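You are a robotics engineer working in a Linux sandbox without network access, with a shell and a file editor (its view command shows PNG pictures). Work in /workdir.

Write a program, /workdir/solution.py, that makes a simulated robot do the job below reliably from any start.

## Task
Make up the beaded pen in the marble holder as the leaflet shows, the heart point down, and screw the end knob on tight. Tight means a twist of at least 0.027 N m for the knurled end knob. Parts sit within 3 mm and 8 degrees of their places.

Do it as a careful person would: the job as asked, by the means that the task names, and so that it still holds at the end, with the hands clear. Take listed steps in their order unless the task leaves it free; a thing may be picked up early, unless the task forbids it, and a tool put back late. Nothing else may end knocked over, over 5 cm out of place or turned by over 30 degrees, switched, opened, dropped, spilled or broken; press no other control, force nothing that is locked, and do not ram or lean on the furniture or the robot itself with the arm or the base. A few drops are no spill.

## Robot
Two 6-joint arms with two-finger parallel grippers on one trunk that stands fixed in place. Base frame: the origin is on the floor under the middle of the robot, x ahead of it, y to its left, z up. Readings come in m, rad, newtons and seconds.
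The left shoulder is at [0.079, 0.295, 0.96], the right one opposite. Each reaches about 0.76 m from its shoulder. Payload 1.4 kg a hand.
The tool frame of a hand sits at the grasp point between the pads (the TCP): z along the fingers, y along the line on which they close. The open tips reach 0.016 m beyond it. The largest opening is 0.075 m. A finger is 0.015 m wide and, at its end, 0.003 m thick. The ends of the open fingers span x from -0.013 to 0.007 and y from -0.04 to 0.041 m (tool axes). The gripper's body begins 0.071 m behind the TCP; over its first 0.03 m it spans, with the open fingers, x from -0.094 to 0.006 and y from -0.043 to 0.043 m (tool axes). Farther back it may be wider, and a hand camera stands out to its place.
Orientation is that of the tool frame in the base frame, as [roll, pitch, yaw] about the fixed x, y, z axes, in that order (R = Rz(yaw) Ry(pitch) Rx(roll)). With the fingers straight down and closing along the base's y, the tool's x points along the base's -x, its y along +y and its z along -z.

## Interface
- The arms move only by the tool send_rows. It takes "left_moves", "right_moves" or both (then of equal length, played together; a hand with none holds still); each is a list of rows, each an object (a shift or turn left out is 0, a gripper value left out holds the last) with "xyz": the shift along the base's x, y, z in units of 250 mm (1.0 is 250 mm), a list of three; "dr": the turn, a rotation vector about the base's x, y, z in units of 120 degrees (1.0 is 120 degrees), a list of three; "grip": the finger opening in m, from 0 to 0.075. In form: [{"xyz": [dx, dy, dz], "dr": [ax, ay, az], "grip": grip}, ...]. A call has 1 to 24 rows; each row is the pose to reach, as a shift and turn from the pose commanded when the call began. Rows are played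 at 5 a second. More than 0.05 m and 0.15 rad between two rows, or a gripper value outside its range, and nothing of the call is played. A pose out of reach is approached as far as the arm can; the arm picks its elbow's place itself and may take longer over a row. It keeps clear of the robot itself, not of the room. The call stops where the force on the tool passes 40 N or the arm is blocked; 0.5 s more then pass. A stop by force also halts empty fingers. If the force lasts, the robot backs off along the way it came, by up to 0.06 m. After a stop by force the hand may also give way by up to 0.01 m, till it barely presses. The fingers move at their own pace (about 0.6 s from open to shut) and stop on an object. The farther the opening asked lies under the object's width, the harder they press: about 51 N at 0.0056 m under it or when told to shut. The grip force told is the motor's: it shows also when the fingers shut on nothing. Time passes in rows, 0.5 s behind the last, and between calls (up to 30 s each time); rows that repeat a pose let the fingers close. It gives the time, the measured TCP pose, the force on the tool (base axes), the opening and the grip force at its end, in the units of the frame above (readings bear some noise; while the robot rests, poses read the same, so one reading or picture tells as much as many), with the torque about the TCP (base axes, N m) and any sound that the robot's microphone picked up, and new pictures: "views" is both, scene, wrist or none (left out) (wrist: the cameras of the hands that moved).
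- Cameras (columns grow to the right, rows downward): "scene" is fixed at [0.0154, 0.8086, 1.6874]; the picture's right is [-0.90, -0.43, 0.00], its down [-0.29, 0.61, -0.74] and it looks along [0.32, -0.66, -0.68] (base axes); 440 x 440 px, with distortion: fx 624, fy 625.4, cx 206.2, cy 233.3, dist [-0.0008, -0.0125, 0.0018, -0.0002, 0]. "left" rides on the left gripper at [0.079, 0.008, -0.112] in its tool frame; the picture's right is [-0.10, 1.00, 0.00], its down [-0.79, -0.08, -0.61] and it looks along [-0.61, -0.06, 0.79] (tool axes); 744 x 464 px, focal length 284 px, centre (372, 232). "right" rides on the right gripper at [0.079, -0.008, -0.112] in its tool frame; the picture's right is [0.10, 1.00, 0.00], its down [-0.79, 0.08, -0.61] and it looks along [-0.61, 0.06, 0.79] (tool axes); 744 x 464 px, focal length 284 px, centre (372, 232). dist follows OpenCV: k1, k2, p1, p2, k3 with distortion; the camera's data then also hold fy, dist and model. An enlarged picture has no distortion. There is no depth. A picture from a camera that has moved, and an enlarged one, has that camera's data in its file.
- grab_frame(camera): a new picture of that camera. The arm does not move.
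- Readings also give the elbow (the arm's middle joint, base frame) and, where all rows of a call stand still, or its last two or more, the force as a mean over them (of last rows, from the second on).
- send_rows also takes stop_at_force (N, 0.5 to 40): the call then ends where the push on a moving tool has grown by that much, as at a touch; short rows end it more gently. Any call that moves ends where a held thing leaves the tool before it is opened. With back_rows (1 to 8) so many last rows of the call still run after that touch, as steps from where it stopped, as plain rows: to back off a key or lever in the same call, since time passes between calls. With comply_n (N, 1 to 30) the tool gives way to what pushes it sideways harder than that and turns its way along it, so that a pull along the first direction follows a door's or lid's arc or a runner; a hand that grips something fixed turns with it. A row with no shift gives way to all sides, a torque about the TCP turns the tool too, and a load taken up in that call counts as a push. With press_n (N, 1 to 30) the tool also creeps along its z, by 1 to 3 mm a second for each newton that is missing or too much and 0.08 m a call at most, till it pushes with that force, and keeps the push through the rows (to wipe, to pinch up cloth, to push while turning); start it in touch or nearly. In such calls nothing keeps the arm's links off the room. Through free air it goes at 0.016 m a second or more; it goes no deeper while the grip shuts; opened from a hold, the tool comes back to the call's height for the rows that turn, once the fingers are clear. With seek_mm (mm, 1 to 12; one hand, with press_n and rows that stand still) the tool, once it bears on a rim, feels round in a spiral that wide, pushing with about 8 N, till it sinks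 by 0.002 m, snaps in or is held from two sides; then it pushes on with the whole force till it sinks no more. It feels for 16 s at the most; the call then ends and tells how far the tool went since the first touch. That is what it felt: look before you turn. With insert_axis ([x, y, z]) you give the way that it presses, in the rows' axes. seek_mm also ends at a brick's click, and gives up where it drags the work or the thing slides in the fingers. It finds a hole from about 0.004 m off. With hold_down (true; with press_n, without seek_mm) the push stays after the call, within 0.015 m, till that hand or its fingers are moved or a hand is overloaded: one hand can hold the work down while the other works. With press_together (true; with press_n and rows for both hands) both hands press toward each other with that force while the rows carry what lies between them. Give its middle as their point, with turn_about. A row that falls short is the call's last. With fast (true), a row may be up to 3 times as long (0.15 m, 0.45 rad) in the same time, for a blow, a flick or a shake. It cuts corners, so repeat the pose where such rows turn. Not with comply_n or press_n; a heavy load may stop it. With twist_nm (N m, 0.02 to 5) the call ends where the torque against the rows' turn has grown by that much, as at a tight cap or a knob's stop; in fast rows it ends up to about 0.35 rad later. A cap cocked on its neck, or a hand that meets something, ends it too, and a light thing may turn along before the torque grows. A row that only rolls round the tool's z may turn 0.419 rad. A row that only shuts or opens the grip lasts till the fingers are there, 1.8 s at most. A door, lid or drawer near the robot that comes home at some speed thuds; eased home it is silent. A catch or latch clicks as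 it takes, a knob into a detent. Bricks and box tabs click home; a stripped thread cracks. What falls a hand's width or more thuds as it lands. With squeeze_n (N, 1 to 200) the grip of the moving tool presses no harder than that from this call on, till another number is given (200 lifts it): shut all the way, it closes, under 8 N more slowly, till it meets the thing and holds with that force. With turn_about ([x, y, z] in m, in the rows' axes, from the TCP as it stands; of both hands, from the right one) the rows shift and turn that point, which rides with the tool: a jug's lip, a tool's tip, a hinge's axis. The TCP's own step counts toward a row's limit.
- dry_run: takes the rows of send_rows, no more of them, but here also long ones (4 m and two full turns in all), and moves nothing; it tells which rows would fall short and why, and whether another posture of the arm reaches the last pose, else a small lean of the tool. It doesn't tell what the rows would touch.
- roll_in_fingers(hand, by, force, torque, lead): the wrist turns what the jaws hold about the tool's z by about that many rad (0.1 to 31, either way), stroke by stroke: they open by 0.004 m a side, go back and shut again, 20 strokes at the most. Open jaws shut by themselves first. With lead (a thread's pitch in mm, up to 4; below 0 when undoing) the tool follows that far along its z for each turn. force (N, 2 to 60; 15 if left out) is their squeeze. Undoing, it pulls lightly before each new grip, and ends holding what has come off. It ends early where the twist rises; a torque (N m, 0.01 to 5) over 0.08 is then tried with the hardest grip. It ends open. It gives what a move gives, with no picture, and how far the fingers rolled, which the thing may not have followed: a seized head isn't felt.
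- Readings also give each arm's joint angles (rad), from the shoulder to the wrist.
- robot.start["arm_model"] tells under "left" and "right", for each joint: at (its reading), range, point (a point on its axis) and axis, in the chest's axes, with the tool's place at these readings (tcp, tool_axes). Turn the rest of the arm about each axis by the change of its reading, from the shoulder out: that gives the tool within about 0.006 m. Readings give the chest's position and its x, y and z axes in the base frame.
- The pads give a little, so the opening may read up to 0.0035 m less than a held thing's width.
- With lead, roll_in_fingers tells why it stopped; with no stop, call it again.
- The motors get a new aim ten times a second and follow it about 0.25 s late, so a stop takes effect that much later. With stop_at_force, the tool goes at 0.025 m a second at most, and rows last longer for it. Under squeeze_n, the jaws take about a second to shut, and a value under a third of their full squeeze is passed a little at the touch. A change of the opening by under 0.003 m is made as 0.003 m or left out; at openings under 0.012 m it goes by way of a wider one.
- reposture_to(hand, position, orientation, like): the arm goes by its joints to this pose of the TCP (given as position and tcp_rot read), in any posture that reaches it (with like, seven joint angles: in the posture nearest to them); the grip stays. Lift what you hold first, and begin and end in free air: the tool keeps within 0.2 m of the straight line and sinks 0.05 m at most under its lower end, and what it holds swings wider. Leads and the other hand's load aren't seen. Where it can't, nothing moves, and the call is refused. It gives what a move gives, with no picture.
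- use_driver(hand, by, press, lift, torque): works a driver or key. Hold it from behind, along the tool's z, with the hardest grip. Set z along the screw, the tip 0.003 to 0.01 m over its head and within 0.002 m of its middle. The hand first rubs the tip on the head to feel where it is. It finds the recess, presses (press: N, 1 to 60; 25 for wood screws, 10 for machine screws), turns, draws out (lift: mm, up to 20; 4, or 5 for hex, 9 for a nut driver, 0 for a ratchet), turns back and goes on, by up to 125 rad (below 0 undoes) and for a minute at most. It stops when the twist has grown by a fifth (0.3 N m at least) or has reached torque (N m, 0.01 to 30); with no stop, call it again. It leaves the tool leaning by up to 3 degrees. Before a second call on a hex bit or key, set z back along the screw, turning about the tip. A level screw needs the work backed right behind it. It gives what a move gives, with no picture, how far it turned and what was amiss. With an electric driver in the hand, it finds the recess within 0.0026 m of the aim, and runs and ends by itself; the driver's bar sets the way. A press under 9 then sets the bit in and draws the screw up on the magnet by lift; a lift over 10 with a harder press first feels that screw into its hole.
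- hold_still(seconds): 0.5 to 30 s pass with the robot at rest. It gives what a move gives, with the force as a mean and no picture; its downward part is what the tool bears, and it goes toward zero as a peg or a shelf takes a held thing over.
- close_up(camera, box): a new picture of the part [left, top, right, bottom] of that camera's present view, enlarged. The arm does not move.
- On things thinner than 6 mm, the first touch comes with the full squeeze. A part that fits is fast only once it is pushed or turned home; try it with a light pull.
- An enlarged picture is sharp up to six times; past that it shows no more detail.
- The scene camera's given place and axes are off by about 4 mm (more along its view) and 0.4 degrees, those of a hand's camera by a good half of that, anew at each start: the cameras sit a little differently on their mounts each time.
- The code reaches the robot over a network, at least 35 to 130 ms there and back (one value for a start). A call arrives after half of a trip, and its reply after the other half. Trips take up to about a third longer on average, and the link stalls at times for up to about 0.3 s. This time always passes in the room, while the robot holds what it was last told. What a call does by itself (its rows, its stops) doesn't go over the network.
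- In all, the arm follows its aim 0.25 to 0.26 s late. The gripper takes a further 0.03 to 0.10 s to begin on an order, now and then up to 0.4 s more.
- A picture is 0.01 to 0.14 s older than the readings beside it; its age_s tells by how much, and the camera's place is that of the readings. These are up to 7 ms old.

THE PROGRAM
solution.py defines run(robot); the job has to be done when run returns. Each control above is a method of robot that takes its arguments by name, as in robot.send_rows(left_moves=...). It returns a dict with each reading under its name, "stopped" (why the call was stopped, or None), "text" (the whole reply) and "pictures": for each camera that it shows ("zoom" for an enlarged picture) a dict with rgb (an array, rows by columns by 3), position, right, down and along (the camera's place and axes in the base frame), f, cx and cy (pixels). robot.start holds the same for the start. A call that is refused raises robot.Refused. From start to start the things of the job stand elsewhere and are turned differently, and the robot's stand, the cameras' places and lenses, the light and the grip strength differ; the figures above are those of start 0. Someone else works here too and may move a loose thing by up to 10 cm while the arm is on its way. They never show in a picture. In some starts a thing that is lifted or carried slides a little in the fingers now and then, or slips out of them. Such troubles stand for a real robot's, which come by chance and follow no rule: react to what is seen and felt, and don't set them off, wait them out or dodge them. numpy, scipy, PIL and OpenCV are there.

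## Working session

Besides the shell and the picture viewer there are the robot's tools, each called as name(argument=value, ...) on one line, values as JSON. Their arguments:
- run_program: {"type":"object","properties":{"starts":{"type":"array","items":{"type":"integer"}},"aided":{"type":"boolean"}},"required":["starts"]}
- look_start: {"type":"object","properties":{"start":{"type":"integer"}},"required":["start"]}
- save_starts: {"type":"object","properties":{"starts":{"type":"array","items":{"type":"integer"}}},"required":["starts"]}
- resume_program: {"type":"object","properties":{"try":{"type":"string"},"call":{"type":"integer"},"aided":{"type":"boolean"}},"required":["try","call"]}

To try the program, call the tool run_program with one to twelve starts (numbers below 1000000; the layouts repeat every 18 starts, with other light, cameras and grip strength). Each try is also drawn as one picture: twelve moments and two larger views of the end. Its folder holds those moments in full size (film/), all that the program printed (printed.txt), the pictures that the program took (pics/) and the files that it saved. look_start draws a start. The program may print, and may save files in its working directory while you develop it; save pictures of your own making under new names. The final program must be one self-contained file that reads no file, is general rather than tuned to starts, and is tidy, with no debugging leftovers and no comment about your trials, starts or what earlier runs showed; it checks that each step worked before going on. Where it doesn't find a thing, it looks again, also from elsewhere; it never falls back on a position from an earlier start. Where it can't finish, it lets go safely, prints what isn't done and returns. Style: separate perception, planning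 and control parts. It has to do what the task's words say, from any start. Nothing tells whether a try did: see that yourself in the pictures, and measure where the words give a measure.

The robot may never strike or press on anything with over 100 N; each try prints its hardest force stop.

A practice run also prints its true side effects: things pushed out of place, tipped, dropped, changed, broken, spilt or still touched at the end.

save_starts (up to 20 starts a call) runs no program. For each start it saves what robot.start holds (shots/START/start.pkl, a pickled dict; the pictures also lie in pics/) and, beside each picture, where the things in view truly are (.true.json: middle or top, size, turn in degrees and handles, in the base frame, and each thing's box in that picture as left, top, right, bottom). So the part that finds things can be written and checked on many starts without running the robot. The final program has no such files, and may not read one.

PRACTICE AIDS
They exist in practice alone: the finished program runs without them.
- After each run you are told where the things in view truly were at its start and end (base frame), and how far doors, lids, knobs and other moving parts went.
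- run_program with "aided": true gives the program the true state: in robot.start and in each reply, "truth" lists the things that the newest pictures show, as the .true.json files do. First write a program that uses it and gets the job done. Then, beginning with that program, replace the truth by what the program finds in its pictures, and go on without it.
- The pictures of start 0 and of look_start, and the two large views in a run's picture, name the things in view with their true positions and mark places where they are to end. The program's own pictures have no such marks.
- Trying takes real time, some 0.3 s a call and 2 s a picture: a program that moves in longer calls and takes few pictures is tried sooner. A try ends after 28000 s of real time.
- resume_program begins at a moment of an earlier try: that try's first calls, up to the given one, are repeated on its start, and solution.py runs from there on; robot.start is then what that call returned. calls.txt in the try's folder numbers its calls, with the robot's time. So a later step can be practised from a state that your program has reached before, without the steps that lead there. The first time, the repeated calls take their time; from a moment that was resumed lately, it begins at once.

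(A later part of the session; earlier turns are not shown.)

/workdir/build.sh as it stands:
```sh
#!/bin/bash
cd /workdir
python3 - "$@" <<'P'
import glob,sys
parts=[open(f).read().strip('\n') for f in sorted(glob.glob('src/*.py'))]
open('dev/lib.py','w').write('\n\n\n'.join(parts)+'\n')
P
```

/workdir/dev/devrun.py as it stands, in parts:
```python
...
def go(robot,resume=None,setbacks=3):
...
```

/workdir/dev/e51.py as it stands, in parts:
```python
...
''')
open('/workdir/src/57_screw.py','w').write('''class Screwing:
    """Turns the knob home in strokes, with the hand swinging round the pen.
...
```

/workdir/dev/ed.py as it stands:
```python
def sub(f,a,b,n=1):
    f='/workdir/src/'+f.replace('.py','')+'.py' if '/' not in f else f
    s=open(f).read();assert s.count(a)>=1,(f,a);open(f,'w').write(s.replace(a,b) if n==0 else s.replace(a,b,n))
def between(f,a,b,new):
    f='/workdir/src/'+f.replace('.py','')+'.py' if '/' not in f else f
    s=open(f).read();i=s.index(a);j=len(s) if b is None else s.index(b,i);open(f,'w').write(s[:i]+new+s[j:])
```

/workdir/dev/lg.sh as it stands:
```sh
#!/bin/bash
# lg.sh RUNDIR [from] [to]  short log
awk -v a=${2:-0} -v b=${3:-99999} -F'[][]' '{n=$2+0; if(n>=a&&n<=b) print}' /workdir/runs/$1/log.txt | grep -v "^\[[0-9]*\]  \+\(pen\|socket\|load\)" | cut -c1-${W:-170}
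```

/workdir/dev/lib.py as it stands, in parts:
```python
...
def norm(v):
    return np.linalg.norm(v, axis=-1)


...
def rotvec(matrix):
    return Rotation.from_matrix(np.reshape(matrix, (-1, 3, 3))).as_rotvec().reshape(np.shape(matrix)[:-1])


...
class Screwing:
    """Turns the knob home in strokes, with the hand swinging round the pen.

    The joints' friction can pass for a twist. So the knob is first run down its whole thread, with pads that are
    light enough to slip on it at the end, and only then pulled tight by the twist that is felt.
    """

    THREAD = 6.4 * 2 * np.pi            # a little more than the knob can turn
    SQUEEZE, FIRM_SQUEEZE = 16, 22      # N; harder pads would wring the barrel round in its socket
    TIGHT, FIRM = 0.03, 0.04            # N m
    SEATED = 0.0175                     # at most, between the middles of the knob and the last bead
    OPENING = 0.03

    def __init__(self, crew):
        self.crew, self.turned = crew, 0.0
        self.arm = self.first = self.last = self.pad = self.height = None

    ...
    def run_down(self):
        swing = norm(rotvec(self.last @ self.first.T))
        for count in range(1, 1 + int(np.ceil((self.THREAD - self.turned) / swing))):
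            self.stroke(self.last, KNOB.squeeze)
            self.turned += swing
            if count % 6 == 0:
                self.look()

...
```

```bash
cd /workdir; grep "stroke\|SCREW\|height" runs/043_start79/log.txt | cut -c1-170
```

```text
[493]  height end knob 85.8 expected 85.0 [0.94, 0.69]
[493] SCREW right 68.5 -11.5 tilt 50.0
[500]  height end knob 86.3 expected 85.0 [0.9, 0.92]
[500]  height green bead 66.3 expected 66.0 [0.89, 0.77]
[506]  stroke 9 {} False yaw -11.4 [('marbl', -69, 0.762), ('pen b', -73, 0.827), ('knurl', 134, 0.913)]
[511]  stroke 9 {} False yaw -11.6 [('marbl', -69, 0.762), ('pen b', -74, 0.827), ('knurl', 55, 0.913)]
[517]  stroke 9 {} False yaw -11.3 [('marbl', -69, 0.762), ('pen b', -74, 0.827), ('knurl', -24, 0.913)]
[524]  stroke 9 {} False yaw -11.4 [('marbl', -69, 0.762), ('pen b', -73, 0.827), ('knurl', -101, 0.913)]
[532]  stroke 9 {} False yaw -11.4 [('marbl', -69, 0.762), ('pen b', -76, 0.827), ('knurl', -179, 0.913)]
[537]  stroke 9 {} False yaw -11.4 [('marbl', -69, 0.762), ('pen b', -76, 0.827), ('knurl', 104, 0.913)]
[541]  height end knob 85.3 expected 86.3 [0.96, 0.7]
[541]  height green bead 66.3 expected 66.0 [0.89, 0.7]
[549]  stroke 9 {} False yaw -11.3 [('marbl', -69, 0.762), ('pen b', -75, 0.827), ('knurl', 25, 0.912)]
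[556]  stroke 9 {} False yaw -11.6 [('marbl', -69, 0.762), ('pen b', -76, 0.827), ('knurl', -55, 0.912)]
[561]  stroke 9 {} False yaw -11.1 [('marbl', -69, 0.762), ('pen b', -76, 0.827), ('knurl', -131, 0.912)]
[569]  stroke 9 {} False yaw -11.2 [('marbl', -69, 0.762), ('pen b', -75, 0.827), ('knurl', 153, 0.912)]
[575]  stroke 9 {} False yaw -11.4 [('marbl', -69, 0.762), ('pen b', -76, 0.827), ('knurl', 76, 0.912)]
[580]  stroke 9 {} False yaw -11.4 [('marbl', -69, 0.762), ('pen b', -75, 0.827), ('knurl', -1, 0.912)]
[584]  height end knob 84.5 expected 85.3 [0.81, 0.6]
[584]  height green bead 66.3 expected 66.0 [0.89, 0.73]
[589]  stroke 9 {} False yaw -11.6 [('marbl', -70, 0.762), ('pen b', -74, 0.827), ('knurl', -79, 0.912)]
[597]  stroke 9 {} False yaw -11.3 [('marbl', -70, 0.762), ('pen b', -75, 0.827), ('knurl', -159, 0.912)]
[602]  stroke 9 {} False yaw -11.3 [('marbl', -70, 0.762), ('pen b', -76, 0.827), ('knurl', 124, 0.912)]
[607]  stroke 9 {} False yaw -11.5 [('marbl', -70, 0.762), ('pen b', -75, 0.827), ('knurl', 48, 0.911)]
[614]  stroke 9 {} False yaw -11.2 [('marbl', -70, 0.762), ('pen b', -75, 0.827), ('knurl', -29, 0.911)]
[619]  stroke 9 {} False yaw -11.4 [('marbl', -70, 0.762), ('pen b', -76, 0.827), ('knurl', -110, 0.911)]
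[623]  height end knob 84.1 expected 84.5 [0.83, 0.81]
[623]  height green bead 66.3 expected 66.0 [0.91, 0.64]
[628]  stroke 9 {} False yaw -11.2 [('marbl', -70, 0.762), ('pen b', -76, 0.827), ('knurl', 172, 0.911)]
[633]  stroke 9 {} False yaw -11.1 [('marbl', -70, 0.762), ('pen b', -76, 0.827), ('knurl', 94, 0.911)]
[638]  stroke 9 {} False yaw -11.3 [('marbl', -70, 0.762), ('pen b', -75, 0.827), ('knurl', 15, 0.911)]
[646]  stroke 9 {} False yaw -11.4 [('marbl', -70, 0.762), ('pen b', -75, 0.827), ('knurl', -64, 0.911)]
[651]  stroke 9 {} False yaw -11.3 [('marbl', -70, 0.762), ('pen b', -74, 0.827), ('knurl', -142, 0.911)]
[656]  stroke 9 {} False yaw -11.3 [('marbl', -70, 0.762), ('pen b', -74, 0.827), ('knurl', 142, 0.911)]
[660]  height end knob 83.2 expected 84.1 [0.9, 0.65]
[660]  height green bead 66.3 expected 66.0 [0.89, 0.69]
[667]  stroke 9 {} False yaw -11.3 [('marbl', -70, 0.762), ('pen b', -74, 0.827), ('knurl', 62, 0.91)]
[674]  stroke 9 {} False yaw -11.3 [('marbl', -70, 0.762), ('pen b', -74, 0.827), ('knurl', -15, 0.91)]
[682]  stroke 9 {} False yaw -11.5 [('marbl', -70, 0.762), ('pen b', -75, 0.827), ('knurl', -92, 0.91)]
[690]  stroke 9 {} False yaw -11.4 [('marbl', -70, 0.762), ('pen b', -76, 0.827), ('knurl', -126, 0.91)]
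[696]  stroke 9 {} False yaw -11.7 [('marbl', -70, 0.762), ('pen b', -76, 0.827), ('knurl', -127, 0.91)]
[702]  stroke 16 {'twist_nm': 0.03} True yaw 62.6 [('marbl', -70, 0.762), ('pen b', -74, 0.827), ('knurl', -125, 0.91)]
[710]  stroke 16 {'twist_nm': 0.03} True yaw 65.3 [('marbl', -70, 0.762), ('pen b', -74, 0.827), ('knurl', -124, 0.91)]
[714]  height end knob 83.2 expected 83.2 [0.94, 0.83]
[714]  height green bead 66.4 expected 66.0 [0.87, 0.62]
[722]  stroke 22 {'twist_nm': 0.04} True yaw 56.4 [('marbl', -70, 0.762), ('pen b', -76, 0.827), ('knurl', -126, 0.91)]
[726]  height end knob 82.8 expected 83.2 [0.81, 0.77]
[726]  height green bead 66.3 expected 66.0 [0.91, 0.67]
```

```bash
cd /workdir/dev; cat > e53.py <<'E'
from ed import *
sub('57_screw','''    THREAD = 6.4 * 2 * np.pi            # a little more than the knob can turn
''','''    THREAD = 6.3 * 2 * np.pi            # a little more than the knob can turn
    PLAY = np.radians(3)                # of each stroke, lost in the socket and the pads
''')
sub('57_screw','swing = norm(rotvec(self.last @ self.first.T))','swing = norm(rotvec(self.last @ self.first.T)) - self.PLAY')
E
PYTHONPATH=. python3 e53.py; cd ..; ./build.sh; cat > solution.py <<'E'
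import sys
sys.path.insert(0,'/workdir/dev')
import devrun
def run(robot):
    devrun.go(robot,setbacks=8)
E
cp solution.py dev/wrapper.py
```

```text
(no output)
```

run_program(starts=[72,76,78,80,85,86,88,89,91,92,95,97], aided=true)

```text
start 72: the program ran to its end; ended at 1383 s after 657 calls; force stops 0; side effects: none; picture: runs/044_start72/film.png
truly, at the start (base frame, m): marble pen holder middle [0.407, 0.258, 0.762], turned -4.0 degrees; pen barrel middle [0.511, 0.178, 0.761], turned 104.0 degrees; purple bead middle [0.482, -0.141, 0.757], turned 15.0 degrees; gold spacer middle [0.397, -0.055, 0.744], turned -7.0 degrees; heart bead middle [0.437, 0.041, 0.75], turned -147.0 degrees; gold spacer middle [0.579, 0.079, 0.744], turned -62.0 degrees; green bead middle [0.388, -0.091, 0.747], turned -125.0 degrees; knurled end knob middle [0.427, 0.181, 0.748], turned -3.0 degrees; purple washi roll middle [0.454, -0.573, 0.767], turned 0.0 degrees; pen rest middle [0.504, 0.206, 0.75], turned -76.0 degrees; green washi roll middle [0.454, -0.628, 0.767], turned 0.0 degrees; roll rest middle [0.455, -0.6, 0.745], turned -90.0 degrees; washi dispenser middle [0.487, -0.27, 0.78], turned -90.0 degrees; pink washi roll middle [0.544, -0.573, 0.767], turned 0.0 degrees; bead board middle [0.479, -0.09, 0.748], turned -89.0 degrees; roll rest middle [0.545, -0.6, 0.745], turned -90.0 degrees
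truly, at the end (base frame, m): marble pen holder middle [0.407, 0.257, 0.762], turned -5.0 degrees; pen barrel middle [0.407, 0.258, 0.827], turned -9.0 degrees; purple bead middle [0.406, 0.258, 0.843], turned 50.0 degrees; gold spacer middle [0.406, 0.258, 0.882], turned 52.0 degrees; heart bead middle [0.406, 0.259, 0.868], turned 164.0 degrees; gold spacer middle [0.406, 0.258, 0.854], turned -61.0 degrees; green bead middle [0.406, 0.259, 0.893], turned -91.0 degrees; knurled end knob middle [0.406, 0.259, 0.91], turned 42.0 degrees; purple washi roll middle [0.454, -0.573, 0.767], turned 0.0 degrees; washi dispenser middle [0.487, -0.27, 0.78], turned -90.0 degrees; green washi roll middle [0.454, -0.628, 0.767], turned 0.0 degrees; roll rest middle [0.455, -0.6, 0.745], turned -90.0 degrees; pen rest middle [0.504, 0.206, 0.75], turned -76.0 degrees; pink washi roll middle [0.544, -0.573, 0.767], turned 0.0 degrees
The pen is made up and its knob is tight.

start 76: the program ran to its end; ended at 1488 s after 681 calls; force stops 0; side effects: none; picture: runs/044_start76/film.png
truly, at the start (base frame, m): marble pen holder middle [0.41, 0.158, 0.762], turned -180.0 degrees; pen barrel middle [0.56, 0.12, 0.761], turned 82.0 degrees; purple bead middle [0.461, -0.018, 0.747], turned -145.0 degrees; gold spacer middle [0.457, -0.122, 0.754], turned 150.0 degrees; heart bead middle [0.386, -0.187, 0.75], turned 38.0 degrees; gold spacer middle [0.566, -0.204, 0.744], turned 33.0 degrees; green bead middle [0.504, 0.004, 0.747], turned -23.0 degrees; knurled end knob middle [0.551, 0.003, 0.748], turned -42.0 degrees; purple washi roll middle [0.454, -0.623, 0.767], turned 0.0 degrees; washi dispenser middle [0.487, -0.32, 0.78], turned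 -90.0 degrees; pen rest middle [0.564, 0.149, 0.75], turned -98.0 degrees; green washi roll middle [0.454, -0.678, 0.767], turned 0.0 degrees; roll rest middle [0.455, -0.65, 0.745], turned -90.0 degrees; pink washi roll middle [0.544, -0.623, 0.767], turned 0.0 degrees; bead board middle [0.483, -0.137, 0.748], turned -90.0 degrees; roll rest middle [0.545, -0.65, 0.745], turned -90.0 degrees
truly, at the end (base frame, m): marble pen holder middle [0.41, 0.158, 0.762], turned 180.0 degrees; pen barrel middle [0.41, 0.158, 0.827], turned -6.0 degrees; purple bead middle [0.41, 0.159, 0.843], turned -138.0 degrees; gold spacer middle [0.41, 0.159, 0.882], turned -179.0 degrees; heart bead middle [0.41, 0.158, 0.868], turned 40.0 degrees; gold spacer middle [0.411, 0.159, 0.854], turned 107.0 degrees; green bead middle [0.41, 0.158, 0.893], turned -15.0 degrees; knurled end knob middle [0.41, 0.158, 0.91], turned -29.0 degrees; washi dispenser middle [0.487, -0.32, 0.78], turned -90.0 degrees; purple washi roll middle [0.454, -0.623, 0.767], turned 0.0 degrees; roll rest middle [0.455, -0.65, 0.745], turned -90.0 degrees; green washi roll middle [0.454, -0.678, 0.767], turned 0.0 degrees; bead board middle [0.483, -0.137, 0.748], turned -90.0 degrees; pink washi roll middle [0.544, -0.623, 0.767], turned 0.0 degrees
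Setback: the gold spacer is not to be seen
The pen is made up and its knob is tight.

start 78: the program ran to its end; ended at 1325 s after 623 calls; force stops 0; side effects: none; picture: runs/044_start78/film.png
truly, at the start (base frame, m): marble pen holder middle [0.503, 0.098, 0.762], turned 177.0 degrees; pen barrel middle [0.503, 0.236, 0.761], turned 70.0 degrees; purple bead middle [0.439, -0.073, 0.757], turned 126.0 degrees; gold spacer middle [0.453, -0.016, 0.754], turned -155.0 degrees; heart bead middle [0.419, 0.327, 0.75], turned -40.0 degrees; gold spacer middle [0.544, -0.021, 0.744], turned 28.0 degrees; green bead middle [0.386, 0.084, 0.747], turned 104.0 degrees; knurled end knob middle [0.414, 0.038, 0.748], turned -47.0 degrees; pen rest middle [0.513, 0.264, 0.75], turned -110.0 degrees; bead board middle [0.451, -0.077, 0.748], turned -94.0 degrees; washi dispenser middle [0.488, -0.22, 0.78], turned -90.0 degrees; leaflet middle [0.674, 0.141, 0.883], turned -82.0 degrees
truly, at the end (base frame, m): marble pen holder middle [0.503, 0.097, 0.762], turned 176.0 degrees; pen barrel middle [0.503, 0.097, 0.827], turned -70.0 degrees; purple bead middle [0.502, 0.097, 0.843], turned 104.0 degrees; gold spacer middle [0.503, 0.097, 0.854], turned -146.0 degrees; heart bead middle [0.503, 0.097, 0.868], turned -32.0 degrees; gold spacer middle [0.503, 0.097, 0.882], turned 41.0 degrees; green bead middle [0.503, 0.097, 0.893], turned 101.0 degrees; knurled end knob middle [0.503, 0.097, 0.91], turned -34.0 degrees; purple washi roll middle [0.454, -0.522, 0.767], turned 0.0 degrees; green washi roll middle [0.454, -0.577, 0.767], turned 0.0 degrees; roll rest middle [0.455, -0.55, 0.745], turned -90.0 degrees; washi dispenser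 middle [0.488, -0.22, 0.78], turned -90.0 degrees; pen rest middle [0.513, 0.264, 0.75], turned -110.0 degrees; pink washi roll middle [0.544, -0.523, 0.767], turned 0.0 degrees; roll rest middle [0.545, -0.55, 0.745], turned -90.0 degrees; wooden spindle middle [0.499, -0.669, 0.76], turned 0.0 degrees
The pen is made up and its knob is tight.

start 80: the program ran to its end; ended at 1434 s after 680 calls; force stops 0; side effects: none; picture: runs/044_start80/film.png
truly, at the start (base frame, m): marble pen holder middle [0.521, 0.175, 0.762], turned 93.0 degrees; pen barrel middle [0.519, 0.352, 0.761], turned 94.0 degrees; purple bead middle [0.397, -0.06, 0.747], turned 52.0 degrees; gold spacer middle [0.405, -0.01, 0.744], turned 88.0 degrees; heart bead middle [0.398, 0.244, 0.75], turned -94.0 degrees; gold spacer middle [0.507, 0.082, 0.754], turned -28.0 degrees; green bead middle [0.407, 0.065, 0.747], turned 42.0 degrees; knurled end knob middle [0.402, 0.137, 0.748], turned -38.0 degrees; washi dispenser middle [0.487, -0.12, 0.78], turned -90.0 degrees; bead board middle [0.499, 0.035, 0.748], turned -101.0 degrees; pen rest middle [0.517, 0.381, 0.75], turned -86.0 degrees; leaflet middle [0.681, 0.213, 0.883], turned -88.0 degrees
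truly, at the end (base frame, m): marble pen holder middle [0.521, 0.175, 0.762], turned 93.0 degrees; pen barrel middle [0.52, 0.175, 0.827], turned -29.0 degrees; purple bead middle [0.519, 0.174, 0.843], turned 89.0 degrees; gold spacer middle [0.519, 0.175, 0.882], turned 107.0 degrees; heart bead middle [0.52, 0.175, 0.868], turned -21.0 degrees; gold spacer middle [0.519, 0.175, 0.854], turned -16.0 degrees; green bead middle [0.519, 0.175, 0.893], turned 49.0 degrees; knurled end knob middle [0.518, 0.175, 0.91], turned -11.0 degrees; purple washi roll middle [0.454, -0.423, 0.767], turned 0.0 degrees; green washi roll middle [0.454, -0.478, 0.767], turned 0.0 degrees; roll rest middle [0.455, -0.45, 0.745], turned -90.0 degrees; pen rest middle [0.517, 0.381, 0.75], turned -86.0 degrees; pink washi roll middle [0.544, -0.423, 0.767], turned 0.0 degrees; wooden spindle middle [0.499, -0.569, 0.76], turned 0.0 degrees; roll rest middle [0.545, -0.45, 0.745], turned -90.0 degrees; spindle rest middle [0.5, -0.575, 0.745], turned -90.0 degrees
The pen is made up and its knob is tight.

start 85: the program ran to its end; ended at 1606 s after 709 calls; force stops 0; side effects: none; picture: runs/044_start85/film.png
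truly, at the start (base frame, m): marble pen holder middle [0.512, 0.149, 0.762], turned -93.0 degrees; pen barrel middle [0.374, 0.141, 0.761], turned 89.0 degrees; purple bead middle [0.483, 0.047, 0.747], turned -9.0 degrees; gold spacer middle [0.421, 0.18, 0.744], turned 112.0 degrees; heart bead middle [0.467, -0.049, 0.75], turned -77.0 degrees; gold spacer middle [0.478, 0.001, 0.744], turned 142.0 degrees; green bead middle [0.37, -0.064, 0.747], turned 51.0 degrees; knurled end knob middle [0.35, 0.031, 0.748], turned -6.0 degrees; bead board middle [0.435, -0.16, 0.748], turned -90.0 degrees; pen rest middle [0.375, 0.17, 0.75], turned -91.0 degrees; washi dispenser middle [0.437, -0.32, 0.78], turned -90.0 degrees; leaflet middle [0.654, -0.01, 0.883], turned -90.0 degrees
truly, at the end (base frame, m): marble pen holder middle [0.512, 0.149, 0.762], turned -93.0 degrees; pen barrel middle [0.512, 0.149, 0.827], turned -38.0 degrees; purple bead middle [0.511, 0.148, 0.843], turned 15.0 degrees; gold spacer middle [0.511, 0.149, 0.882], turned 92.0 degrees; heart bead middle [0.511, 0.149, 0.868], turned -35.0 degrees; gold spacer middle [0.511, 0.149, 0.854], turned 137.0 degrees; green bead middle [0.511, 0.149, 0.893], turned 31.0 degrees; knurled end knob middle [0.511, 0.149, 0.91], turned 25.0 degrees; washi dispenser middle [0.437, -0.32, 0.78], turned -90.0 degrees; purple washi roll middle [0.404, -0.623, 0.767], turned 0.0 degrees; pen rest middle [0.375, 0.17, 0.75], turned -91.0 degrees; roll rest middle [0.405, -0.65, 0.745], turned -90.0 degrees; green washi roll middle [0.404, -0.678, 0.767], turned 0.0 degrees; bead board middle [0.435, -0.16, 0.748], turned -90.0 degrees; pink washi roll middle [0.494, -0.623, 0.767], turned 0.0 degrees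; leaflet middle [0.653, -0.45, 0.883], turned -90.0 degrees
Setback: the purple bead is not where it lay
The pen is made up and its knob is tight.

start 86: the program ran to its end; ended at 1760 s after 765 calls; force stops 0; side effects: none; picture: runs/044_start86/film.png
truly, at the start (base frame, m): marble pen holder middle [0.418, 0.195, 0.762], turned 114.0 degrees; pen barrel middle [0.512, 0.34, 0.761], turned 88.0 degrees; purple bead middle [0.556, -0.022, 0.747], turned -31.0 degrees; gold spacer middle [0.445, 0.318, 0.744], turned 98.0 degrees; heart bead middle [0.538, 0.218, 0.75], turned -3.0 degrees; gold spacer middle [0.539, 0.173, 0.744], turned -80.0 degrees; green bead middle [0.499, 0.206, 0.747], turned -156.0 degrees; knurled end knob middle [0.383, -0.074, 0.748], turned 58.0 degrees; bead board middle [0.496, 0.03, 0.748], turned -103.0 degrees; washi dispenser middle [0.487, -0.12, 0.78], turned -90.0 degrees; pen rest middle [0.514, 0.369, 0.75], turned -92.0 degrees; leaflet middle [0.668, 0.223, 0.883], turned -96.0 degrees
truly, at the end (base frame, m): marble pen holder middle [0.418, 0.195, 0.762], turned 113.0 degrees; pen barrel middle [0.417, 0.195, 0.827], turned -72.0 degrees; purple bead middle [0.417, 0.194, 0.843], turned 24.0 degrees; gold spacer middle [0.416, 0.194, 0.854], turned 69.0 degrees; heart bead middle [0.416, 0.194, 0.868], turned -30.0 degrees; gold spacer middle [0.416, 0.194, 0.882], turned -83.0 degrees; green bead middle [0.417, 0.195, 0.893], turned 174.0 degrees; knurled end knob middle [0.416, 0.195, 0.91], turned 93.0 degrees; purple washi roll middle [0.454, -0.423, 0.767], turned 0.0 degrees; green washi roll middle [0.454, -0.478, 0.767], turned 0.0 degrees; roll rest middle [0.455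, -0.45, 0.745], turned -90.0 degrees; pen rest middle [0.514, 0.369, 0.75], turned -92.0 degrees; pink washi roll middle [0.544, -0.423, 0.767], turned 0.0 degrees; wooden spindle middle [0.499, -0.569, 0.76], turned 0.0 degrees; roll rest middle [0.545, -0.45, 0.745], turned -90.0 degrees; spindle rest middle [0.5, -0.575, 0.745], turned -90.0 degrees
Setback: the gold spacer is not where it lay
The pen is made up and its knob is tight.

start 88: the program ran to its end; ended at 1768 s after 771 calls; force stops 0; side effects: bp knob is still touched; picture: runs/044_start88/film.png
truly, at the start (base frame, m): marble pen holder middle [0.544, 0.094, 0.762], turned 91.0 degrees; pen barrel middle [0.441, 0.283, 0.761], turned 117.0 degrees; purple bead middle [0.468, 0.049, 0.747], turned -52.0 degrees; gold spacer middle [0.404, 0.147, 0.744], turned -67.0 degrees; heart bead middle [0.571, -0.091, 0.75], turned 40.0 degrees; gold spacer middle [0.563, 0.163, 0.744], turned 150.0 degrees; green bead middle [0.401, -0.095, 0.747], turned 157.0 degrees; knurled end knob middle [0.593, 0.028, 0.748], turned 98.0 degrees; washi dispenser middle [0.487, -0.22, 0.78], turned -90.0 degrees; bead board middle [0.485, -0.06, 0.748], turned -90.0 degrees; pen rest middle [0.428, 0.309, 0.75], turned -63.0 degrees; leaflet middle [0.698, 0.102, 0.883], turned -89.0 degrees
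truly, at the end (base frame, m): marble pen holder middle [0.544, 0.094, 0.762], turned 91.0 degrees; pen barrel middle [0.546, 0.093, 0.827], turned -29.0 degrees; purple bead middle [0.546, 0.092, 0.843], turned -42.0 degrees; gold spacer middle [0.548, 0.091, 0.882], turned -54.0 degrees; heart bead middle [0.548, 0.092, 0.868], turned -20.0 degrees; gold spacer middle [0.547, 0.092, 0.854], turned -159.0 degrees; green bead middle [0.548, 0.091, 0.893], turned 179.0 degrees; knurled end knob middle [0.589, 0.025, 0.777], turned 98.0 degrees; bead board middle [0.485, -0.06, 0.748], turned -90.0 degrees; leaflet middle [0.698, 0.102, 0.883], turned -89.0 degrees; washi dispenser middle [0.487, -0.22, 0.78], turned -90.0 degrees; pen rest middle [0.428, 0.309, 0.75], turned -63.0 degrees; leaflet middle [0.703, -0.35, 0.883], turned -90.0 degrees
Setback: the heart bead is not where it lay
Setback: there is no way to take the heart bead
Setback: the right arm finds no way to its work
Setback: the right arm finds no way to its work
Setback: the right arm finds no way to its work
Setback: the right arm finds no way to its work
Setback: the right arm finds no way to its work
Setback: the right arm finds no way to its work
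Setback: the right arm finds no way back
Setback: the right arm finds no way to its work
Setback: the right arm finds no way back
Not done: the end knob is not in place; the knob is not tight

start 89: the program ran to its end; ended at 1552 s after 733 calls; force stops 0; side effects: none; picture: runs/044_start89/film.png
truly, at the start (base frame, m): marble pen holder middle [0.303, 0.189, 0.762], turned -5.0 degrees; pen barrel middle [0.394, 0.198, 0.761], turned 79.0 degrees; purple bead middle [0.471, 0.081, 0.747], turned -162.0 degrees; gold spacer middle [0.383, -0.009, 0.744], turned 177.0 degrees; heart bead middle [0.296, 0.1, 0.75], turned 163.0 degrees; gold spacer middle [0.474, 0.043, 0.744], turned 79.0 degrees; green bead middle [0.369, 0.036, 0.747], turned -107.0 degrees; knurled end knob middle [0.312, -0.04, 0.748], turned -97.0 degrees; bead board middle [0.385, -0.11, 0.748], turned -90.0 degrees; pen rest middle [0.4, 0.226, 0.75], turned -101.0 degrees; washi dispenser middle [0.387, -0.27, 0.78], turned -90.0 degrees; leaflet middle [0.604, 0.04, 0.883], turned -90.0 degrees
truly, at the end (base frame, m): marble pen holder middle [0.303, 0.188, 0.762], turned -7.0 degrees; pen barrel middle [0.303, 0.188, 0.827], turned 108.0 degrees; purple bead middle [0.304, 0.187, 0.843], turned 166.0 degrees; gold spacer middle [0.304, 0.188, 0.882], turned 151.0 degrees; heart bead middle [0.304, 0.188, 0.868], turned 128.0 degrees; gold spacer middle [0.304, 0.187, 0.854], turned 76.0 degrees; green bead middle [0.304, 0.188, 0.893], turned -119.0 degrees; knurled end knob middle [0.303, 0.188, 0.91], turned -74.0 degrees; purple washi roll middle [0.354, -0.573, 0.767], turned 0.0 degrees; washi dispenser middle [0.387, -0.27, 0.78],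 turned -90.0 degrees; roll rest middle [0.355, -0.6, 0.745], turned -90.0 degrees; green washi roll middle [0.354, -0.628, 0.767], turned 0.0 degrees; pen rest middle [0.399, 0.227, 0.75], turned -101.0 degrees; pink washi roll middle [0.444, -0.573, 0.767], turned 0.0 degrees; leaflet middle [0.603, -0.4, 0.883], turned -90.0 degrees; roll rest middle [0.445, -0.6, 0.745], turned -90.0 degrees
The pen is made up and its knob is tight.

start 91: the program ran to its end; ended at 1233 s after 508 calls; force stops 0; side effects: none; picture: runs/044_start91/film.png
truly, at the start (base frame, m): marble pen holder middle [0.517, 0.097, 0.762], turned 15.0 degrees; pen barrel middle [0.489, 0.246, 0.761], turned 102.0 degrees; purple bead middle [0.566, -0.082, 0.747], turned -27.0 degrees; gold spacer middle [0.376, -0.008, 0.744], turned 122.0 degrees; heart bead middle [0.391, 0.266, 0.75], turned -131.0 degrees; gold spacer middle [0.581, -0.122, 0.744], turned -163.0 degrees; green bead middle [0.415, 0.162, 0.747], turned 51.0 degrees; knurled end knob middle [0.596, 0.056, 0.748], turned 157.0 degrees; green washi roll middle [0.454, -0.578, 0.767], turned 0.0 degrees; roll rest middle [0.455, -0.55, 0.745], turned -90.0 degrees; pen rest middle [0.483, 0.275, 0.75], turned -78.0 degrees; pink washi roll middle [0.544, -0.523, 0.767], turned 0.0 degrees; washi dispenser middle [0.487, -0.22, 0.78], turned -90.0 degrees; roll rest middle [0.545, -0.55, 0.745], turned -90.0 degrees; wooden spindle middle [0.499, -0.669, 0.76], turned 0.0 degrees; spindle rest middle [0.5, -0.675, 0.745], turned -90.0 degrees
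truly, at the end (base frame, m): marble pen holder middle [0.517, 0.097, 0.762], turned 15.0 degrees; pen barrel middle [0.516, 0.098, 0.827], turned -45.0 degrees; purple bead middle [0.515, 0.099, 0.843], turned 4.0 degrees; gold spacer middle [0.376, -0.008, 0.744], turned 122.0 degrees; heart bead middle [0.377, 0.35, 0.75], turned 139.0 degrees; gold spacer middle [0.514, 0.1, 0.854], turned -91.0 degrees; green bead middle [0.415, 0.162, 0.747], turned 51.0 degrees; knurled end knob middle [0.596, 0.056, 0.748], turned 157.0 degrees; purple washi roll middle [0.454, -0.523, 0.767], turned 0.0 degrees; green washi roll middle [0.454, -0.578, 0.767], turned 0.0 degrees; roll rest middle [0.455, -0.55, 0.745], turned -90.0 degrees; pen rest middle [0.483, 0.275, 0.75], turned -78.0 degrees; washi dispenser middle [0.487, -0.22, 0.78], turned -90.0 degrees; pink washi roll middle [0.544, -0.523, 0.767], turned 0.0 degrees; roll rest middle [0.545, -0.55, 0.745], turned -90.0 degrees; wooden spindle middle [0.499, -0.669, 0.76], turned 0.0 degrees
Setback: the heart bead is not where it lay
Setback: there is no way to take the heart bead
Setback: there is no way to take the heart bead
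Setback: there is no way to take the heart bead
Setback: there is no way to take the heart bead
Setback: there is no way to take the heart bead
Setback: there is no way to take the heart bead
Setback: there is no way to take the heart bead
Not done: the heart bead is not in place; the gold spacer is not in place; the green bead is not in place; the end knob is not in place; the knob is not tight

start 92: the program ran to its end; ended at 1367 s after 645 calls; force stops 0; side effects: none; picture: runs/044_start92/film.png
truly, at the start (base frame, m): marble pen holder middle [0.602, 0.073, 0.762], turned 9.0 degrees; pen barrel middle [0.571, 0.233, 0.761], turned 120.0 degrees; purple bead middle [0.443, -0.11, 0.747], turned -104.0 degrees; gold spacer middle [0.65, 0.193, 0.744], turned -88.0 degrees; heart bead middle [0.437, 0.06, 0.75], turned 12.0 degrees; gold spacer middle [0.529, -0.005, 0.744], turned 156.0 degrees; green bead middle [0.521, 0.045, 0.747], turned -62.0 degrees; knurled end knob middle [0.488, 0.111, 0.748], turned 98.0 degrees; bead board middle [0.535, -0.11, 0.748], turned -90.0 degrees; washi dispenser middle [0.537, -0.27, 0.78], turned -90.0 degrees; pen rest middle [0.556, 0.258, 0.75], turned -60.0 degrees
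truly, at the end (base frame, m): marble pen holder middle [0.601, 0.073, 0.762], turned 7.0 degrees; pen barrel middle [0.601, 0.073, 0.827], turned -59.0 degrees; purple bead middle [0.601, 0.073, 0.843], turned -99.0 degrees; gold spacer middle [0.601, 0.073, 0.882], turned -104.0 degrees; heart bead middle [0.601, 0.072, 0.868], turned -36.0 degrees; gold spacer middle [0.6, 0.073, 0.854], turned 153.0 degrees; green bead middle [0.601, 0.073, 0.893], turned -54.0 degrees; knurled end knob middle [0.601, 0.073, 0.91], turned 109.0 degrees; purple washi roll middle [0.504, -0.573, 0.767], turned 0.0 degrees; washi dispenser middle [0.537, -0.27, 0.78], turned -90.0 degrees; roll rest middle [0.505, -0.6, 0.745], turned -90.0 degrees; green washi roll middle [0.504, -0.628, 0.767], turned 0.0 degrees; pen rest middle [0.556, 0.258, 0.75], turned -60.0 degrees
The pen is made up and its knob is tight.

start 95: the program ran to its end; ended at 1438 s after 686 calls; force stops 0; side effects: none; picture: runs/044_start95/film.png
truly, at the start (base frame, m): marble pen holder middle [0.56, 0.133, 0.762], turned -148.0 degrees; pen barrel middle [0.542, 0.291, 0.761], turned 109.0 degrees; purple bead middle [0.454, 0.002, 0.747], turned -22.0 degrees; gold spacer middle [0.438, 0.06, 0.744], turned 157.0 degrees; heart bead middle [0.61, 0.27, 0.75], turned 80.0 degrees; gold spacer middle [0.458, 0.245, 0.744], turned 17.0 degrees; green bead middle [0.636, 0.032, 0.747], turned -23.0 degrees; knurled end knob middle [0.459, 0.135, 0.748], turned 33.0 degrees; washi dispenser middle [0.537, -0.17, 0.78], turned -90.0 degrees; bead board middle [0.535, -0.01, 0.748], turned -90.0 degrees; pen rest middle [0.532, 0.319, 0.75], turned -71.0 degrees
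truly, at the end (base frame, m): marble pen holder middle [0.559, 0.132, 0.762], turned -149.0 degrees; pen barrel middle [0.559, 0.133, 0.827], turned -33.0 degrees; purple bead middle [0.559, 0.132, 0.843], turned -21.0 degrees; gold spacer middle [0.559, 0.133, 0.854], turned 159.0 degrees; heart bead middle [0.559, 0.133, 0.868], turned 67.0 degrees; gold spacer middle [0.559, 0.133, 0.882], turned 0.0 degrees; green bead middle [0.559, 0.133, 0.893], turned -37.0 degrees; knurled end knob middle [0.559, 0.133, 0.91], turned 39.0 degrees; purple washi roll middle [0.504, -0.473, 0.767], turned 0.0 degrees; green washi roll middle [0.504, -0.528, 0.767], turned 0.0 degrees; roll rest middle [0.505, -0.5, 0.745], turned -90.0 degrees; pen rest middle [0.532, 0.318, 0.75], turned -70.0 degrees; pink washi roll middle [0.594, -0.473, 0.767], turned 0.0 degrees
The pen is made up and its knob is tight.

start 97: the program ran to its end; ended at 1476 s after 679 calls; force stops 0; side effects: none; picture: runs/044_start97/film.png
truly, at the start (base frame, m): marble pen holder middle [0.546, -0.025, 0.762], turned -69.0 degrees; pen barrel middle [0.537, 0.163, 0.761], turned 125.0 degrees; purple bead middle [0.425, -0.029, 0.747], turned 131.0 degrees; gold spacer middle [0.424, 0.044, 0.744], turned 38.0 degrees; heart bead middle [0.366, -0.129, 0.75], turned 56.0 degrees; gold spacer middle [0.48, 0.062, 0.744], turned 120.0 degrees; green bead middle [0.568, -0.18, 0.747], turned 85.0 degrees; knurled end knob middle [0.515, -0.156, 0.747], turned -78.0 degrees; bead board middle [0.457, -0.169, 0.748], turned -80.0 degrees; washi dispenser middle [0.487, -0.32, 0.78], turned -90.0 degrees; leaflet middle [0.694, -0.002, 0.883], turned -89.0 degrees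; pen rest middle [0.521, 0.187, 0.75], turned -55.0 degrees
truly, at the end (base frame, m): marble pen holder middle [0.546, -0.025, 0.762], turned -70.0 degrees; pen barrel middle [0.546, -0.024, 0.827], turned -72.0 degrees; purple bead middle [0.546, -0.023, 0.843], turned 130.0 degrees; gold spacer middle [0.545, -0.023, 0.882], turned 9.0 degrees; heart bead middle [0.545, -0.024, 0.868], turned 28.0 degrees; gold spacer middle [0.545, -0.023, 0.854], turned 124.0 degrees; green bead middle [0.545, -0.023, 0.893], turned 91.0 degrees; knurled end knob middle [0.545, -0.023, 0.91], turned -83.0 degrees; washi dispenser middle [0.487, -0.32, 0.78], turned -90.0 degrees; purple washi roll middle [0.454, -0.623, 0.767], turned 0.0 degrees; bead board middle [0.453, -0.17, 0.748], turned -80.0 degrees; roll rest middle [0.455, -0.65, 0.745], turned -90.0 degrees; green washi roll middle [0.454, -0.678, 0.767], turned 0.0 degrees; pen rest middle [0.521, 0.187, 0.75], turned -55.0 degrees
The pen is made up and its knob is tight.
```

```bash
cd /workdir; ls; wc -l src/*.py; cat solution.py; W=220 dev/lg.sh 044_start88 | tail -80
```

```text
a.png
b.png
build.sh
c.png
cache
d.png
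dev
pics
runs
scenes0.png
scenes1.png
shots
solution.py
src
src_032
src_old
start0
tab.py
    24 src/00_head.py
   149 src/10_geometry.py
   131 src/15_shapes.py
   162 src/17_obstacles.py
   201 src/20_calib.py
   207 src/30_fit.py
   297 src/32_survey.py
   183 src/35_locate.py
   211 src/40_plan.py
   260 src/45_grasp.py
   225 src/50_control.py
   121 src/55_crew.py
    93 src/57_screw.py
   358 src/60_job.py
  2622 total
import sys
sys.path.insert(0,'/workdir/dev')
import devrun
def run(robot):
    devrun.go(robot,setbacks=8)
[387]  height heart bead 41.6 expected 41.0 [0.85, 0.91]
[388] ---- step 4 real 713s cpu 117s
[395] identify [393, 395] end knob [590. 24. 738.] -> end knob [594.1 27.8 739.2] ax[0. 0.] yaw0 T-off [ 1.1 -0.2 -8.8] yaw 98 tilt 0 [1, 0.96]
[399] identify [397, 399] end knob [404. 146. 738.] -> gold spacer [402. 146.4 739.4] ax[0. 0.] yaw0 T-off [-2. -0.6 -4.6] yaw -67 tilt 0 [0.93, 0.97]
[399] PICK gold spacer l yaw -30 tilt 29 lean 0 hold 29 w14 o26 gz15.2 c0.20
[403]  relocate [397, 399, 403] [ 0. -0. -1.1] gold spacer [402. 146.3 738.3] ax[-0. 0.] yaw0 T-off [-2. -0.7 -5.7] yaw -67 tilt 0 [0.93, 0.97, 0.92]
[407]  shut 9 13.4 at [397. 148.9 751.3]
[408] picked opening 13.4
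[408] ---- step 4 real 734s cpu 122s
[416]  => across, along [ 1.9 35.4]
[416]  watcher dist 303.1 elev 2.2 az diff 56.8 worker yaw -19.9
[422]  => across, along [0.8 6.9]
[422]  landing miss 1.4 wrist [-5.7 -0.4]
[427]  => across, along [0.6 7.6]
[427]  landing miss 0.2 wrist [-0.1 -0.9]
[428]  dip 15.6 went 7.5 [ 1.1 23.2 -12.3 -2.5  0.4 -0.2]
[432]  => across, along [2. 0.5]
[433]  dip 6.0 went 0.0 [-0.9 0.  1.8 -7.1 0.2 -0.6]
[437]  => across, along [1.4 0.5]
[438]  dip -9.5 went -7.0 [ 0.1 -16.4  2.  3.5 -0.2  0.7]
[444]  => across, along [ 1.5 11.3]
[444]  landing miss 1.1 wrist [1.1 5.8]
[449]  => across, along [ 1.4 11.3]
[449]  landing miss 0.8 wrist [1.4 4.1]
[450]  dip 19.3 went 19.8 [ 1.3 41.3 -3.9 1.6 1.7 0.1]
[454]  => across, along [ 1.2 -8.9]
[459]  height gold spacer 54.9 expected 55.0 [0.94, 0.63]
[460] ---- step 5 real 786s cpu 131s
[466] identify [464, 466] green bead [400. -96. 743.] -> green bead [399.6 -96. 742.4] ax[0. 0.] yaw0 T-off [-1.4 -1. -4.6] yaw 157 tilt 0 [1, 1]
[466] PICK green bead l yaw -45 tilt 35 lean 0 hold 35 w16 o28 gz12 c0.12
[477]  relocate [464, 466, 477] [-0.6 0.2 -0.8] green bead [399.1 -95.8 741.6] ax[-0. 0.] yaw0 T-off [-1.9 -0.8 -5.4] yaw 157 tilt 0 [1, 1, 1]
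[486]  pinch 12.2 4.8 at [397.1 -92.9 751.4]
[487] picked opening 12.2
[487] ---- step 5 real 806s cpu 133s
[494]  => across, along [ 0.5 28.6]
[494]  watcher dist 280.3 elev 14.3 az diff 91.9 worker yaw -24.5
[500]  => across, along [ 2.1 10.1]
[500]  landing miss 2.4 wrist [-10.5 -2.2]
[505]  => across, along [ 0.4 10.2]
[505]  landing miss 0.4 wrist [-0.5 -2.2]
[506]  dip 18.2 went 15.2 [-0.3 31.3 -0.2 -7.3 -2.7 -0.3]
[510]  => across, along [ 0.9 -5. ]
[515]  height green bead 66.4 expected 66.0 [0.9, 0.76]
[516] ---- step 6 real 840s cpu 139s
[516] PICK end knob r yaw 74 tilt 50 lean 0 hold 50 w14 o26 gz12.6 c0.76
[519] SETBACK the right arm finds no way to its work
[555] scene table 731.0 holder [546. 92. 775.] pen True walls 1 blocks 11 [('hea', 446, -242, 753), ('hea', 446, -220, 753), ('end', 590, 26, 738)]
[561] ---- step 6 real 892s cpu 155s
[566] identify [564, 566] end knob [590. 26. 738.] -> end knob [592.7 27. 739.7] ax[0. 0.] yaw0 T-off [-0.3 -1. -8.3] yaw 98 tilt 0 [1, 1]
[566] PICK end knob r yaw 74 tilt 50 lean 0 hold 50 w14 o26 gz12.6 c0.75
[569] SETBACK the right arm finds no way to its work
[604] scene table 731.0 holder [546. 92. 775.] pen True walls 1 blocks 11 [('hea', 446, -244, 753), ('end', 596, 26, 733)]
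[608] ---- step 6 real 945s cpu 169s
[613] identify [610, 613] end knob [596. 26. 733.] -> end knob [591.9 27.2 739.3] ax[0. 0.] yaw0 T-off [-1.1 -0.8 -8.7] yaw 98 tilt 0 [1, 1]
[613] PICK end knob r yaw 74 tilt 50 lean 0 hold 50 w14 o26 gz12.6 c0.77
[615] SETBACK the right arm finds no way to its work
[647] scene table 731.0 holder [544. 92. 775.] pen True walls 1 blocks 11 [('hea', 446, -240, 753), ('hea', 630, 180, 753), ('end', 590, 26, 738)]
[651] ---- step 6 real 990s cpu 180s
[656] identify [653, 656] end knob [590. 26. 738.] -> end knob [590.8 27.6 740.8] ax[0. 0.] yaw0 T-off [-2.2 -0.4 -7.2] yaw 98 tilt 0 [1, 1]
[656] PICK end knob r yaw 74 tilt 50 lean 0 hold 50 w14 o26 gz12.6 c0.75
[660] SETBACK the right arm finds no way to its work
[697] scene table 731.0 holder [546. 92. 775.] pen True walls 1 blocks 11 [('hea', 446, -242, 753), ('hea', 630, 180, 753), ('end', 590, 24, 738)]
[702] ---- step 6 real 1040s cpu 193s
[709] identify [706, 709] end knob [590. 24. 738.] -> end knob [592.1 26.6 740.5] ax[0. 0.] yaw0 T-off [-0.9 -1.4 -7.5] yaw 98 tilt 0 [1, 1]
[709] PICK end knob r yaw 74 tilt 50 lean 0 hold 50 w14 o26 gz12.6 c0.71
[711] SETBACK the right arm finds no way to its work
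[746] scene table 731.0 holder [546. 92. 775.] pen True walls 1 blocks 11 [('hea', 446, -244, 753), ('hea', 446, -222, 753), ('end', 590, 24, 738)]
[751] ---- step 6 real 1092s cpu 207s
[755] identify [753, 755] end knob [590. 24. 738.] -> end knob [587.3 26.8 743.4] ax[0. 0.] yaw0 T-off [-5.7 -1.2 -4.6] yaw 98 tilt 0 [0.91, 1]
[755] PICK end knob r yaw 74 tilt 50 lean 0 hold 50 w14 o26 gz12.6 c1.24
[763]  relocate [753, 755, 763] [ 4.7 -0.3 -4.5] end knob [592.  26.4 738.8] ax[0. 0.] yaw0 T-off [-1. -1.6 -9.2] yaw 98 tilt 0 [0.93, 1, 0.97]
[770]  shut 9 13.1 at [589.7 18. 746.3]
[771] picked opening 13.1
[771] ---- step 6 real 1110s cpu 210s
[771] SETBACK the right arm finds no way to its work
[771] SETBACK the right arm finds no way back
[771] PUT DOWN None
[771] SETBACK the right arm finds no way to its work
[771] SETBACK the right arm finds no way back
[771] END real 1114s cpu 213s
```

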